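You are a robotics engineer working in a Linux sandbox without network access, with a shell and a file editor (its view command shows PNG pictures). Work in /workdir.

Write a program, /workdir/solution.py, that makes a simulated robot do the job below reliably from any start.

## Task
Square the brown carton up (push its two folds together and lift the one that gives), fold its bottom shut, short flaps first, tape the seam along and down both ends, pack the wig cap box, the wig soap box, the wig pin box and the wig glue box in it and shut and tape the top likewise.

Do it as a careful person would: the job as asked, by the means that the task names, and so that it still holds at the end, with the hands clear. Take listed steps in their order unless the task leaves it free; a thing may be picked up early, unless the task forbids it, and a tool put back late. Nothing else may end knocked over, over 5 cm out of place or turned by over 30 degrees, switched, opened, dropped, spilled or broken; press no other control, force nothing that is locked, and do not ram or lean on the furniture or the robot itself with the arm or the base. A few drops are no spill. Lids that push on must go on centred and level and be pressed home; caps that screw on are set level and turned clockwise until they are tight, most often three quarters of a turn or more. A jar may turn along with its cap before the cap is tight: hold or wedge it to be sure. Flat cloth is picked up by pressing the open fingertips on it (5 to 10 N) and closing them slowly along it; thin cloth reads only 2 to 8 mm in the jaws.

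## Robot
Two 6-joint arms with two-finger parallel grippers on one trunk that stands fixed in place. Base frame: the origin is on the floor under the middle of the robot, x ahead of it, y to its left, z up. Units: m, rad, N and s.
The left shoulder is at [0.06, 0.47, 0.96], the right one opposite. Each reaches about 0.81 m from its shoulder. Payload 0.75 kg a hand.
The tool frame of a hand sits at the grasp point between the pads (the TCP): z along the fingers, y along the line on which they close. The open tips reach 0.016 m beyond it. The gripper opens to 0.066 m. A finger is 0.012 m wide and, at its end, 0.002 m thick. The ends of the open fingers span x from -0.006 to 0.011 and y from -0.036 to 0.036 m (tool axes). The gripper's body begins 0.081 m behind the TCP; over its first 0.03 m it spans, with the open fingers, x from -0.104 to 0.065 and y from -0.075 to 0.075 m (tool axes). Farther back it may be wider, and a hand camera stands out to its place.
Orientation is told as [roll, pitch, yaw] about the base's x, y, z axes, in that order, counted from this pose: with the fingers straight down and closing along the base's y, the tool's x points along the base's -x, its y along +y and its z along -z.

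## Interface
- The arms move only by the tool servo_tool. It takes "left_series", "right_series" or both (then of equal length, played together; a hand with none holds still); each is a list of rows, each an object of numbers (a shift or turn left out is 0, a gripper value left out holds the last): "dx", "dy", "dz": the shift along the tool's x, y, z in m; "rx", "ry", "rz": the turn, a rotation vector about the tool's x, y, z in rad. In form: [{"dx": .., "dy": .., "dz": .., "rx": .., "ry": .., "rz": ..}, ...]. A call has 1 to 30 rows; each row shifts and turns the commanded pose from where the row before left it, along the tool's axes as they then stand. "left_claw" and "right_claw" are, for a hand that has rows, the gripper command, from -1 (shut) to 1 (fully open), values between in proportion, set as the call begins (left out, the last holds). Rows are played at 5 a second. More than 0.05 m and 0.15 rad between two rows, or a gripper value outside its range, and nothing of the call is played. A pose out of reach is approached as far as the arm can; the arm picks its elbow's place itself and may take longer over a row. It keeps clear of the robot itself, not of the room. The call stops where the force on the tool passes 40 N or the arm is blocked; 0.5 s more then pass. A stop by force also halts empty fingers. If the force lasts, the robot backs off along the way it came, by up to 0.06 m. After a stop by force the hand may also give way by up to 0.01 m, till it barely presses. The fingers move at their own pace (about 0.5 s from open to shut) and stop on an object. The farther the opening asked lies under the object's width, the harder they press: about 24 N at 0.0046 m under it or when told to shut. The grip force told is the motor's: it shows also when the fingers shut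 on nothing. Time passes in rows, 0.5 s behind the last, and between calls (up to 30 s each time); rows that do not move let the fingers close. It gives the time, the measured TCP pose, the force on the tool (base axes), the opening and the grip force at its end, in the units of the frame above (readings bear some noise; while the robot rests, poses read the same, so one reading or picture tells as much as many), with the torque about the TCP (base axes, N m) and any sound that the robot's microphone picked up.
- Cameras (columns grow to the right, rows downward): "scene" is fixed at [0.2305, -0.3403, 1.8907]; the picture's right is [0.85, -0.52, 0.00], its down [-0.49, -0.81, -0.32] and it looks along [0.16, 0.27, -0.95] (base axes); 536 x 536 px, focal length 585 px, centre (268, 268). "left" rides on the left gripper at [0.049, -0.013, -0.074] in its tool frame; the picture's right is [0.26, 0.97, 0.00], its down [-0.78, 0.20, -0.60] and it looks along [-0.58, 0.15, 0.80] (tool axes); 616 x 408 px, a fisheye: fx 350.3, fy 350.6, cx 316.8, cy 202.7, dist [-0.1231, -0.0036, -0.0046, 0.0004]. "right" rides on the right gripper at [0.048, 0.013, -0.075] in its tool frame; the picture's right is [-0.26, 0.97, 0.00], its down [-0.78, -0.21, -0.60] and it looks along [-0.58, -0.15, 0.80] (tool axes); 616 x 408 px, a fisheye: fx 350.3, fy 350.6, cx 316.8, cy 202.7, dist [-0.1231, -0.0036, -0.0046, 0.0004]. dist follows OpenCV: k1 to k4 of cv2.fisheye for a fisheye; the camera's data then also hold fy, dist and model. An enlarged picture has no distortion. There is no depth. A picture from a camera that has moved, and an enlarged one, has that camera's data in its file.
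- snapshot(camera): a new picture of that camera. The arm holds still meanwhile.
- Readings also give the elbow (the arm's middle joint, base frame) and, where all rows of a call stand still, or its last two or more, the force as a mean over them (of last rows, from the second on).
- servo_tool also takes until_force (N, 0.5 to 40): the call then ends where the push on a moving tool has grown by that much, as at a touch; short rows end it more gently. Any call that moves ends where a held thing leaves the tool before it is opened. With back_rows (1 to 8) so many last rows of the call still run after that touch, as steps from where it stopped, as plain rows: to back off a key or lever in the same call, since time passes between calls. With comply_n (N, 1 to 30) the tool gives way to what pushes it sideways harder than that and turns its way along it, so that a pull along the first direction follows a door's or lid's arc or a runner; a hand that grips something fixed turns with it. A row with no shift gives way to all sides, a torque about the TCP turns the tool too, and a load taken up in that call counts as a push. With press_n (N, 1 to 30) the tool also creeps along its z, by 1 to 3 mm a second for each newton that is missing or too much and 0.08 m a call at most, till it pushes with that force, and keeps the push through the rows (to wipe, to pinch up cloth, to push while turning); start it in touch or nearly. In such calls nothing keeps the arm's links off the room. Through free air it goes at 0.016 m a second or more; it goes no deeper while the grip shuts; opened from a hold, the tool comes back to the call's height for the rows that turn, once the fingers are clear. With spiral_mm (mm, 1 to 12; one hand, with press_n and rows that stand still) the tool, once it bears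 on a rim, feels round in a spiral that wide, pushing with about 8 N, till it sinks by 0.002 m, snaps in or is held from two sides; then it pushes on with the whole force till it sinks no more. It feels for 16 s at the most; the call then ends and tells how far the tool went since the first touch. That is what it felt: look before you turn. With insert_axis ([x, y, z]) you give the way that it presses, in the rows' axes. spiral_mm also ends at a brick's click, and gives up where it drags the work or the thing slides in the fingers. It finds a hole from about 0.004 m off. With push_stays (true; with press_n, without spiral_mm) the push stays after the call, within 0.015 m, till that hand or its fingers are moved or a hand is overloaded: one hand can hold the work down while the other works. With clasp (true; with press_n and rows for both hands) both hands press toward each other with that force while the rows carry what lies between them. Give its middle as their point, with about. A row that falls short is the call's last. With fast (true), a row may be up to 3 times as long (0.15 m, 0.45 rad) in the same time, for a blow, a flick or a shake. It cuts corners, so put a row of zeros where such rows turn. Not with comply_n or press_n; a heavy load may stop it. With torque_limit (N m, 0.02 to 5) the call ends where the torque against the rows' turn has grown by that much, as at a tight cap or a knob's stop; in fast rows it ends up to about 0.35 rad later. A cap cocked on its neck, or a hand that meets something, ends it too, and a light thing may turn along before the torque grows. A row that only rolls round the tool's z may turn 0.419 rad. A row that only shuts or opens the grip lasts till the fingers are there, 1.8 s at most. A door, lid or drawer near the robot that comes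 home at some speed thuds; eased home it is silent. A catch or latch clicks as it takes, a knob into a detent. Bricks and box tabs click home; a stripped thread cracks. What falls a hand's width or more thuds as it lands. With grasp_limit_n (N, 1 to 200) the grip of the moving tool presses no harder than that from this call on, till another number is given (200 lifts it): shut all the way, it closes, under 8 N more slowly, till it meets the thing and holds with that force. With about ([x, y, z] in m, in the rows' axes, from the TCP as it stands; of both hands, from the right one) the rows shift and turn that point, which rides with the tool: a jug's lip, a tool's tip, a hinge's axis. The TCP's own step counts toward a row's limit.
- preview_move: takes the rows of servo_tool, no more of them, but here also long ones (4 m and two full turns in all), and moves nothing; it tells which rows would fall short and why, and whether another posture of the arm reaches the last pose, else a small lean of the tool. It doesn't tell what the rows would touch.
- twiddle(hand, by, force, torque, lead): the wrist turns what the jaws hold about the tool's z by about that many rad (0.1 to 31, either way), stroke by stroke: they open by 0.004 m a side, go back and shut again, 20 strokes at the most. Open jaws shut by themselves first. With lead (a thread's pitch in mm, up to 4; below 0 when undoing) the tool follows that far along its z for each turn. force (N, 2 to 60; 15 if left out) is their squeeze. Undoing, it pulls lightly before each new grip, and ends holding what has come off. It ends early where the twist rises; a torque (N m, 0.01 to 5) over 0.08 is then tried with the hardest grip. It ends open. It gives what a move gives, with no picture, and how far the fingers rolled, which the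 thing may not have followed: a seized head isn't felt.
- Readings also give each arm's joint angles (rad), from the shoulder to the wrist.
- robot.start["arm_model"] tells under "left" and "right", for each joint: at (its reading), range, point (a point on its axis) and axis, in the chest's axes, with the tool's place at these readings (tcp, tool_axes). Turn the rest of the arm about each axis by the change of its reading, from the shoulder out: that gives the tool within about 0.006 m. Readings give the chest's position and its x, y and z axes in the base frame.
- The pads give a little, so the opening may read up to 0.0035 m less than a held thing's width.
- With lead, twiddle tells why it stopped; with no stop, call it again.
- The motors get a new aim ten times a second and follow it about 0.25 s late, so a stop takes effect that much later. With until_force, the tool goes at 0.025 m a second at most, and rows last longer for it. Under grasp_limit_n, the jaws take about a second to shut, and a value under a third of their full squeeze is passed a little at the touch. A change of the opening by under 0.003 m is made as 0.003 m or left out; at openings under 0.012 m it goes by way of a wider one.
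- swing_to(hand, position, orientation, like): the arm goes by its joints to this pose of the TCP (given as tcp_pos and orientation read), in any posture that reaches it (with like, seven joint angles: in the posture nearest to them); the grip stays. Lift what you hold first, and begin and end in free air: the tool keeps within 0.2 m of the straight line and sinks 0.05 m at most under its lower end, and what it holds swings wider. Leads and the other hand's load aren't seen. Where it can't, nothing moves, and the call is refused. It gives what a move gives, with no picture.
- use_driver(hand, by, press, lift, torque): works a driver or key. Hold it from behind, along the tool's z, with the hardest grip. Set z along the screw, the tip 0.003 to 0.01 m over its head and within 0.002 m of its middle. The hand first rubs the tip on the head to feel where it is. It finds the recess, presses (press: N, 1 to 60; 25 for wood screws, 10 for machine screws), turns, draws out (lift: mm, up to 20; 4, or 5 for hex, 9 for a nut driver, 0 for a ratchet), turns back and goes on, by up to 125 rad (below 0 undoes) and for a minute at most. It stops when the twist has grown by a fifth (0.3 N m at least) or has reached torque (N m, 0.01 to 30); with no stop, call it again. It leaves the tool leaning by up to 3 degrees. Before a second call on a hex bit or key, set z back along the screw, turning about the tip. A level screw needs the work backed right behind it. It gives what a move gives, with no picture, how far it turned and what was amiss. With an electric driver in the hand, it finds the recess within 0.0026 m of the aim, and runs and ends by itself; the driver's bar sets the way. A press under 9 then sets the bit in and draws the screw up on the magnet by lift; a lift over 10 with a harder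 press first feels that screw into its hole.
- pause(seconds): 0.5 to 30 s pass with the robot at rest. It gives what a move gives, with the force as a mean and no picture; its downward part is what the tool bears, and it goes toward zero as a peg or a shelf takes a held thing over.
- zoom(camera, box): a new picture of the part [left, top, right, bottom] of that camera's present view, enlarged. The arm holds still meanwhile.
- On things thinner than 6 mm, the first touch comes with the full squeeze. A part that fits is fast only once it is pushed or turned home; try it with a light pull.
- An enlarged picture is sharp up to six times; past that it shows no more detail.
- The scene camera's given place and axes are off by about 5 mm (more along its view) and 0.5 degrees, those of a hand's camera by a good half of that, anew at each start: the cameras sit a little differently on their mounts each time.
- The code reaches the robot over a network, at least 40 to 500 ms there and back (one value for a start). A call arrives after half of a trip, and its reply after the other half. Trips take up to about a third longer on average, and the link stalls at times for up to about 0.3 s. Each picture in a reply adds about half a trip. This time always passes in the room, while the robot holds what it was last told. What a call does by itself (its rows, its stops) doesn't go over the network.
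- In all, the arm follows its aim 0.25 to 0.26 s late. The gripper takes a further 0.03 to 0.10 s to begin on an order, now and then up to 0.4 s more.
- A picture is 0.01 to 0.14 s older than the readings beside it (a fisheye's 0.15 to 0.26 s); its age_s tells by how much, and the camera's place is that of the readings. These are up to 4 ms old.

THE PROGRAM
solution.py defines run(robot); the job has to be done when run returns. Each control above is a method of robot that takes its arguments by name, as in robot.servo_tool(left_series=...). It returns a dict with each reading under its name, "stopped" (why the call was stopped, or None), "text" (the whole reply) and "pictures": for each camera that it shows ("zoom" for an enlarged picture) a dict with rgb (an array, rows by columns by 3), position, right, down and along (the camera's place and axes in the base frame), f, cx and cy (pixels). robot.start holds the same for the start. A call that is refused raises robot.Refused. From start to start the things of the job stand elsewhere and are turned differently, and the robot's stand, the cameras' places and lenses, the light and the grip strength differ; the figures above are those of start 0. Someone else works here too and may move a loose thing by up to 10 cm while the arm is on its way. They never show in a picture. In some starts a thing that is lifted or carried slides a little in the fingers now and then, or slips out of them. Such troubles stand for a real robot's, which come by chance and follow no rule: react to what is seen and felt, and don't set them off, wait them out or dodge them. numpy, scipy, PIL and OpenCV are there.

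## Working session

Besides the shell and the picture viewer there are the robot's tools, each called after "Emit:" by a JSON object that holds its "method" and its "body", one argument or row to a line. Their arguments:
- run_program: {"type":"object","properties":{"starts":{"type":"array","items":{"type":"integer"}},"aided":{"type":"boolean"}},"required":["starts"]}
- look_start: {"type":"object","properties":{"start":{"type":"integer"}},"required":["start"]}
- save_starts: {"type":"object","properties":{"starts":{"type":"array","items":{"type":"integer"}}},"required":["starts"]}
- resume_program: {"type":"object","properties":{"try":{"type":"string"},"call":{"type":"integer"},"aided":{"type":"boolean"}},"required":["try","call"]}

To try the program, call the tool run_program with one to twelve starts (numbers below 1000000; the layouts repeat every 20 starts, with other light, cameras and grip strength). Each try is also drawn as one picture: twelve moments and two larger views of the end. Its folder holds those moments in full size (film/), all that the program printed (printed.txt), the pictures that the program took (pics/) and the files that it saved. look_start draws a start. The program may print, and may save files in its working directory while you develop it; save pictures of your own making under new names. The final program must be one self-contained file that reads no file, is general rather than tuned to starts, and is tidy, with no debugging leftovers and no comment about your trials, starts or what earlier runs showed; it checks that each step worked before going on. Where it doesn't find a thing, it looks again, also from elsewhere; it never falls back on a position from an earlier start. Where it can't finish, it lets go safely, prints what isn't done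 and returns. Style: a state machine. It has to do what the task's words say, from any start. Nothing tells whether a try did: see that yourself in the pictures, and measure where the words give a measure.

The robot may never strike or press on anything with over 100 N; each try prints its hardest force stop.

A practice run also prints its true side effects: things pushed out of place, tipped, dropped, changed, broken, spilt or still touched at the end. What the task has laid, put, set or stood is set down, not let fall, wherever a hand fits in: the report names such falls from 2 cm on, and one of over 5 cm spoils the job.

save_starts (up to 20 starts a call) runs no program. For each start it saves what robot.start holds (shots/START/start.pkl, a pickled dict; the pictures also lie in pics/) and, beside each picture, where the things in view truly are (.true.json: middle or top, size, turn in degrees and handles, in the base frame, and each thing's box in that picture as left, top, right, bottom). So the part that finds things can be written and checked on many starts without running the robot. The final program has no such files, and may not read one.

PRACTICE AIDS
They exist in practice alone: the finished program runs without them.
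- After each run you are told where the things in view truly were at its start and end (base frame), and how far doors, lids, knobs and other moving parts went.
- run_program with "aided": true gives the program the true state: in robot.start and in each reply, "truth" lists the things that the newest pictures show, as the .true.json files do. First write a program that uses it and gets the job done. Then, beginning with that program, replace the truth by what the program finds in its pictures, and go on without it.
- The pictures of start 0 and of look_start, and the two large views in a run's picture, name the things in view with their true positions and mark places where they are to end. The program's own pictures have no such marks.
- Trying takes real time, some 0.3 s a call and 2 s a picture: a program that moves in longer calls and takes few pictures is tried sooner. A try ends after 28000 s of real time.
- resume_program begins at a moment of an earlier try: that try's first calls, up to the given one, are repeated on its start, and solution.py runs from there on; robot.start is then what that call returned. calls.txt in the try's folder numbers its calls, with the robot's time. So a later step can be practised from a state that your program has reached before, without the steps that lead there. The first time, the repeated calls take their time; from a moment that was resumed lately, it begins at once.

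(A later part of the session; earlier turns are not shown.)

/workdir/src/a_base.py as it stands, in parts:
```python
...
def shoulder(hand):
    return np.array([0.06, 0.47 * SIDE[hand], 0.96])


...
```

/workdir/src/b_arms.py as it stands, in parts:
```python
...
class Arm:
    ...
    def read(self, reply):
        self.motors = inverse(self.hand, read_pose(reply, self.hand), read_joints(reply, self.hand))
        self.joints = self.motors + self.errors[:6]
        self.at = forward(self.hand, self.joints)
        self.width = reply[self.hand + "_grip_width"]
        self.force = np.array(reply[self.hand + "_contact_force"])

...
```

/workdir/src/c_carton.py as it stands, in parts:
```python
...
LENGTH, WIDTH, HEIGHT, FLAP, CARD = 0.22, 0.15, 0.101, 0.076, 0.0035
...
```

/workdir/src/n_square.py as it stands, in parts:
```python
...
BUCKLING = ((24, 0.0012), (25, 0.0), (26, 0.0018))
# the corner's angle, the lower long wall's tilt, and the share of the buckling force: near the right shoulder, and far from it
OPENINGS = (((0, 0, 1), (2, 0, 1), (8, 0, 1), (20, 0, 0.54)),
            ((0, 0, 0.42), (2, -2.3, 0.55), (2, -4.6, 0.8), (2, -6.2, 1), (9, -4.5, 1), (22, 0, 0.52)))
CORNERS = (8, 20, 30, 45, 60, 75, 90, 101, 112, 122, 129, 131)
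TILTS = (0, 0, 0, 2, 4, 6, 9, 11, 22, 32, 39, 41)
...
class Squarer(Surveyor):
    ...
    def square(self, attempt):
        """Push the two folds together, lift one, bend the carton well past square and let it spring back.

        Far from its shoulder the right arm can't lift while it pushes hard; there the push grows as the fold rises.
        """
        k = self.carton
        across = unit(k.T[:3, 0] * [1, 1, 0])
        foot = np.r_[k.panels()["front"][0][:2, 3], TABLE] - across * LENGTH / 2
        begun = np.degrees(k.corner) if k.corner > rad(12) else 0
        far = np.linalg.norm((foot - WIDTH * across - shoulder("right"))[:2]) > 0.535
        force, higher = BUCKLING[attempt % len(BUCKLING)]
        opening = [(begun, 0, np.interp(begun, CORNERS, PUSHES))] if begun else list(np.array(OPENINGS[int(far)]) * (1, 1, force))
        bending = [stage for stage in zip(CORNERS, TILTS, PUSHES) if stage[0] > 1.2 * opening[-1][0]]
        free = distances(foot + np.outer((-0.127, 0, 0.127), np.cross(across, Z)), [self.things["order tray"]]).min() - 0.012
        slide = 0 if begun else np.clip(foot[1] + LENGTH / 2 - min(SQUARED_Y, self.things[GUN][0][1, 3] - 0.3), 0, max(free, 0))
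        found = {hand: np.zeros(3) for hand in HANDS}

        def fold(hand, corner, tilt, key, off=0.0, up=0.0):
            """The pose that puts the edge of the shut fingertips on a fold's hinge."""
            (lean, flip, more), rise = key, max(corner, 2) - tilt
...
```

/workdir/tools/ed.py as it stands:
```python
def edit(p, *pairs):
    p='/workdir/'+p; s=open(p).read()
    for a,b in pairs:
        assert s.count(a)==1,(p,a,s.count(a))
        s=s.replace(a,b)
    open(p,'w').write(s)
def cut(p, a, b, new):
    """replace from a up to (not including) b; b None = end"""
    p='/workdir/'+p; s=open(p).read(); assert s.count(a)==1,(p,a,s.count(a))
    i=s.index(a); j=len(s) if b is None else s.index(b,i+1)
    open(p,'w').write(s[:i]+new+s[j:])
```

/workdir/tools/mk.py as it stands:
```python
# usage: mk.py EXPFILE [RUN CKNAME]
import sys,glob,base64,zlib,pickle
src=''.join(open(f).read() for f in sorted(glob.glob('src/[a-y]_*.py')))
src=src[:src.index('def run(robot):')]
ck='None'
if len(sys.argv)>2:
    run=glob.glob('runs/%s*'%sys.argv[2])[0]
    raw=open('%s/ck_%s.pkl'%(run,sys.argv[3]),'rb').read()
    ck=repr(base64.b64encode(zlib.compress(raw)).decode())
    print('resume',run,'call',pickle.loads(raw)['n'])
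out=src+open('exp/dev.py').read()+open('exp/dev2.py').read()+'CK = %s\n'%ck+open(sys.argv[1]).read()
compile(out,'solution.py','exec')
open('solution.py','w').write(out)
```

```bash
cd /workdir && cat src/s_job.py && cat exp/x2.py && wc -l src/*.py
```

```text
# ---------------------------------------------------------------- the job as a state machine

TAPING, PACKING = ((0.39, 0.105), SEAM, (0.018, rad(9))), ((0.39, 0.0), rad(3), (0.02, rad(6)))
PATIENCE = {"survey": 2, "look": 45, "drag": 3, "square_up": 4, "stand_up": 3, "shift": 7, "short_flaps": 4, "tuck_in": 3, "long_flaps": 4,
            "fetch": 5, "tape": 3, "put_back": 6, "inspect": 6, "turn_over": 6, "spread": 4, "pack": 10, "count": 10,
            "set_down": 4, "retreat": 12}


class Job(Packer):
    """Each state is a method that does one step and names the next state; a step that fails leads to "retreat"."""

    def __init__(self, robot):
        super().__init__(robot)
        self.taped, self.unpacked, self.visits = 0, list(BOXES), Counter()
        self.state, self.cramped, self.gun_astray = "survey", False, False

    def may(self, state):
        return self.visits[state, self.taped] < PATIENCE[state]

    def run(self):
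        trouble = None
        while self.state != "done" and self.may(self.state):
            state = self.state
            self.visits[state, self.taped] += 1
            self.entering(state)
            try:
                self.state = getattr(self, state)() or "look"
            except (Trouble, self.robot.Refused) as error:
                trouble, self.cramped, self.state = error, isinstance(error, Cramped), "retreat"
                self.note("TROUBLE", error)
        if self.state != "done":
            self.give_up(trouble)

    def give_up(self, trouble):
        """Put down what is held, take the hands clear and tell what is left to do."""
        for step in (self.retreat, self.set_down, self.put_back, self.clear_hands):
            try:
                step()
            except (Trouble, self.robot.Refused) as error:
                trouble = error
        left = ["shutting and taping the bottom"][self.taped:] + ["packing the " + name for name in self.unpacked]
        left += ["shutting and taping the top"] * (self.taped < 2) + ["putting the tape gun back"] * self.gun_astray
        print("Stopped before %r (last trouble: %s). Not done: %s." % (self.state, trouble, ", ".join(left)))

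    def clear_hands(self):
        for hand in HANDS:
            if self.carton and not self.holds(hand):
                self.park(hand)

    def station(self):
        """The place and heading at which the standing carton is to be worked on next, and how far off it may be."""
        place, heading, slack = PACKING if self.carton.floored() and self.unpacked else TAPING
        return self.free_place(place, heading), heading, np.array(slack) / (2 if self.cramped else 1)

    def next_step(self):
        """The state that the carton, as last seen, calls for."""
        k = self.carton
        if abs(k.T[2, 1]) > 0.9:
            if k.corner < rad(12) and self.flat_shift().any() and self.may("drag"):
                return "drag"
            return "square_up" if k.corner < rad(76) else "stand_up"
        if not k.stands():
            return "turn_over"
        if self.taped == 2:
            return "done"
        place, heading, slack = self.station()
        if ((np.linalg.norm(k.T[:2, 3] - place), abs(k.heading() - heading)) > slack).any() and self.may("shift"):
            return "shift"
        if self.taped and not k.floored():
            return "turn_over"
        long, short = k.flaps[[4, 6]], k.flaps[[5, 7]]
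        if k.floored() and self.unpacked:
            return "spread" if long.max() > rad(-22) and self.may("spread") else "pack"
        if long.min() > rad(33):
            return "fetch"
        tucks, folds = self.visits["tuck_in", self.taped], self.visits["long_flaps", self.taped]
        level = short.min() > rad(83 if tucks < 2 else 74)
        if long.max() > rad(43) or level and (folds <= tucks or not self.may("tuck_in")):
            return "long_flaps"
        if long.max() > rad(14):
            return "spread"
        return "tuck_in" if short.min() > rad(35) else "short_flaps"

    # ---- the states

    def survey(self):
        self.take_stock()

    def look(self):
        self.find_carton()
        state, self.cramped = self.next_step(), False
        return state

    def drag(self):
        self.drag_flat()

    def square_up(self):
        self.square(self.visits["square_up", 0] - 1)

    def stand_up(self):
        self.turn_up(self.free_place(*TAPING[:2]))

    def shift(self):
        self.shift_carton(*self.station()[:2])

    def short_flaps(self):
        self.fold(SHORT)

    def tuck_in(self):
        self.tuck(30 if self.visits["tuck_in", self.taped] > 1 else 18)

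    def long_flaps(self):
        self.fold(LONG)

    def fetch(self):
        self.search(GUN)
        if not self.gun_astray:
            self.gun_home = self.things[GUN][0]
        self.fetch_gun()
        self.gun_astray = True
        self.measure_gun()
        if abs(self.pivot - PIVOT) > rad(14) or abs(self.pinch[0] - CHOKED[0]) > 0.018:
            raise Trouble("the gun sits badly in the fingers")
        return "put_back" if self.taped == 2 else "tape"

    def tape(self):
        self.lay_tape()
        return "put_back"

    def put_back(self):
        if self.holds("left"):
            with suppress(Trouble):
                self.measure_gun()
            self.return_gun()
            self.search(GUN)
            far, turn = gap(self.things[GUN][0], self.gun_home)
            self.gun_astray = bool(far > 0.04 or turn > rad(25))
        return "inspect"

    def inspect(self):
        views = self.find_carton(FACING_ENDS)
        shares = tape_shares(views, self.carton) * self.carton.stands()
        self.note("tape", shares)
        if shares[1] > 0.4:
            self.carton, self.maybe = self.carton.folded(WALLS, np.pi / 2), []
        if (shares > (0.6, 0.85, 0.6)).all():
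            self.taped = 2 if self.carton.floored() else 1
        return "fetch" if self.taped == 2 and self.gun_astray else self.next_step()

    def turn_over(self):
        self.tip_over(self.free_place(*TAPING[:2]) + [0.01, 0])

    def spread(self):
        self.spread_flaps()

    def pack(self):
        name = self.unpacked[0]
        self.search(name)
        self.pick_box(name)
        self.stow_box(name)
        return "count"

    def count(self):
        """Glare can hide a box in the carton, so one that was let go inside also counts if it shows nowhere outside."""
        name = self.unpacked[0]
        if self.lies_inside(name) or (name not in self.fumbled and not self.shows(name)):
            self.unpacked.remove(name)
        self.follow_carton("left")
        return self.next_step() if self.unpacked else "look"

    def set_down(self):
        if self.holds("right"):
            self.return_box()

    def retreat(self):
        if self.carton is None:
            return "survey"
        self.body.ease(*HANDS)
        boxed = self.holds("right")
        for hand in HANDS:
            if self.holds(hand) and self.body[hand].width < 0.014:
                self.loads[hand] = NO_LOAD
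            self.draw_back(hand)
        if self.holds("left"):
            return "put_back"
        return "set_down" if self.holds("right") else "count" if boxed else "look"


def run(robot):
    Job(robot).run()
STOP = lambda job, state: state == 'stand_up' or job.troubles > 2
   141 src/a_base.py
   210 src/b_arms.py
    88 src/c_carton.py
   179 src/d_plan.py
   147 src/e_eyes.py
   141 src/f_edges.py
   126 src/g_colours.py
   108 src/m_hands.py
   157 src/m_survey.py
   165 src/n_square.py
   149 src/p_flaps.py
   275 src/q_tape.py
   209 src/r_pack.py
   192 src/s_job.py
  2287 total
```

```bash
cd /workdir && cp -r src keep/src_102 && python3 - <<'E'
exec(open('/workdir/tools/ed.py').read())
edit('src/n_square.py',
 ('''# the corner's angle, the lower long wall's tilt, and the share of the buckling force: near the right shoulder, and far from it
OPENINGS = (((0, 0, 1), (2, 0, 1), (8, 0, 1), (20, 0, 0.54)),
            ((0, 0, 0.42), (2, -2.3, 0.55), (2, -4.6, 0.8), (2, -6.2, 1), (9, -4.5, 1), (22, 0, 0.52)))
''','''# the corner's angle, the lower long wall's tilt, and the share of the buckling force
OPENING = ((0, 0, 0.42), (2, -2.3, 0.55), (2, -4.6, 0.8), (2, -6.2, 1), (9, -4.5, 1), (22, 0, 0.52))
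'''),
 ('''        Far from its shoulder the right arm can't lift while it pushes hard; there the push grows as the fold rises.
''','''        The right arm can't begin to lift while it pushes hard, so the push grows as the fold rises.
'''),
 ('''        far = np.linalg.norm((foot - WIDTH * across - shoulder("right"))[:2]) > 0.535
''',''),
 ("list(np.array(OPENINGS[int(far)]) * (1, 1, force))","list(np.array(OPENING) * (1, 1, force))"))
E
python3 tools/mk.py exp/x2.py
```

```text
(no output)
```

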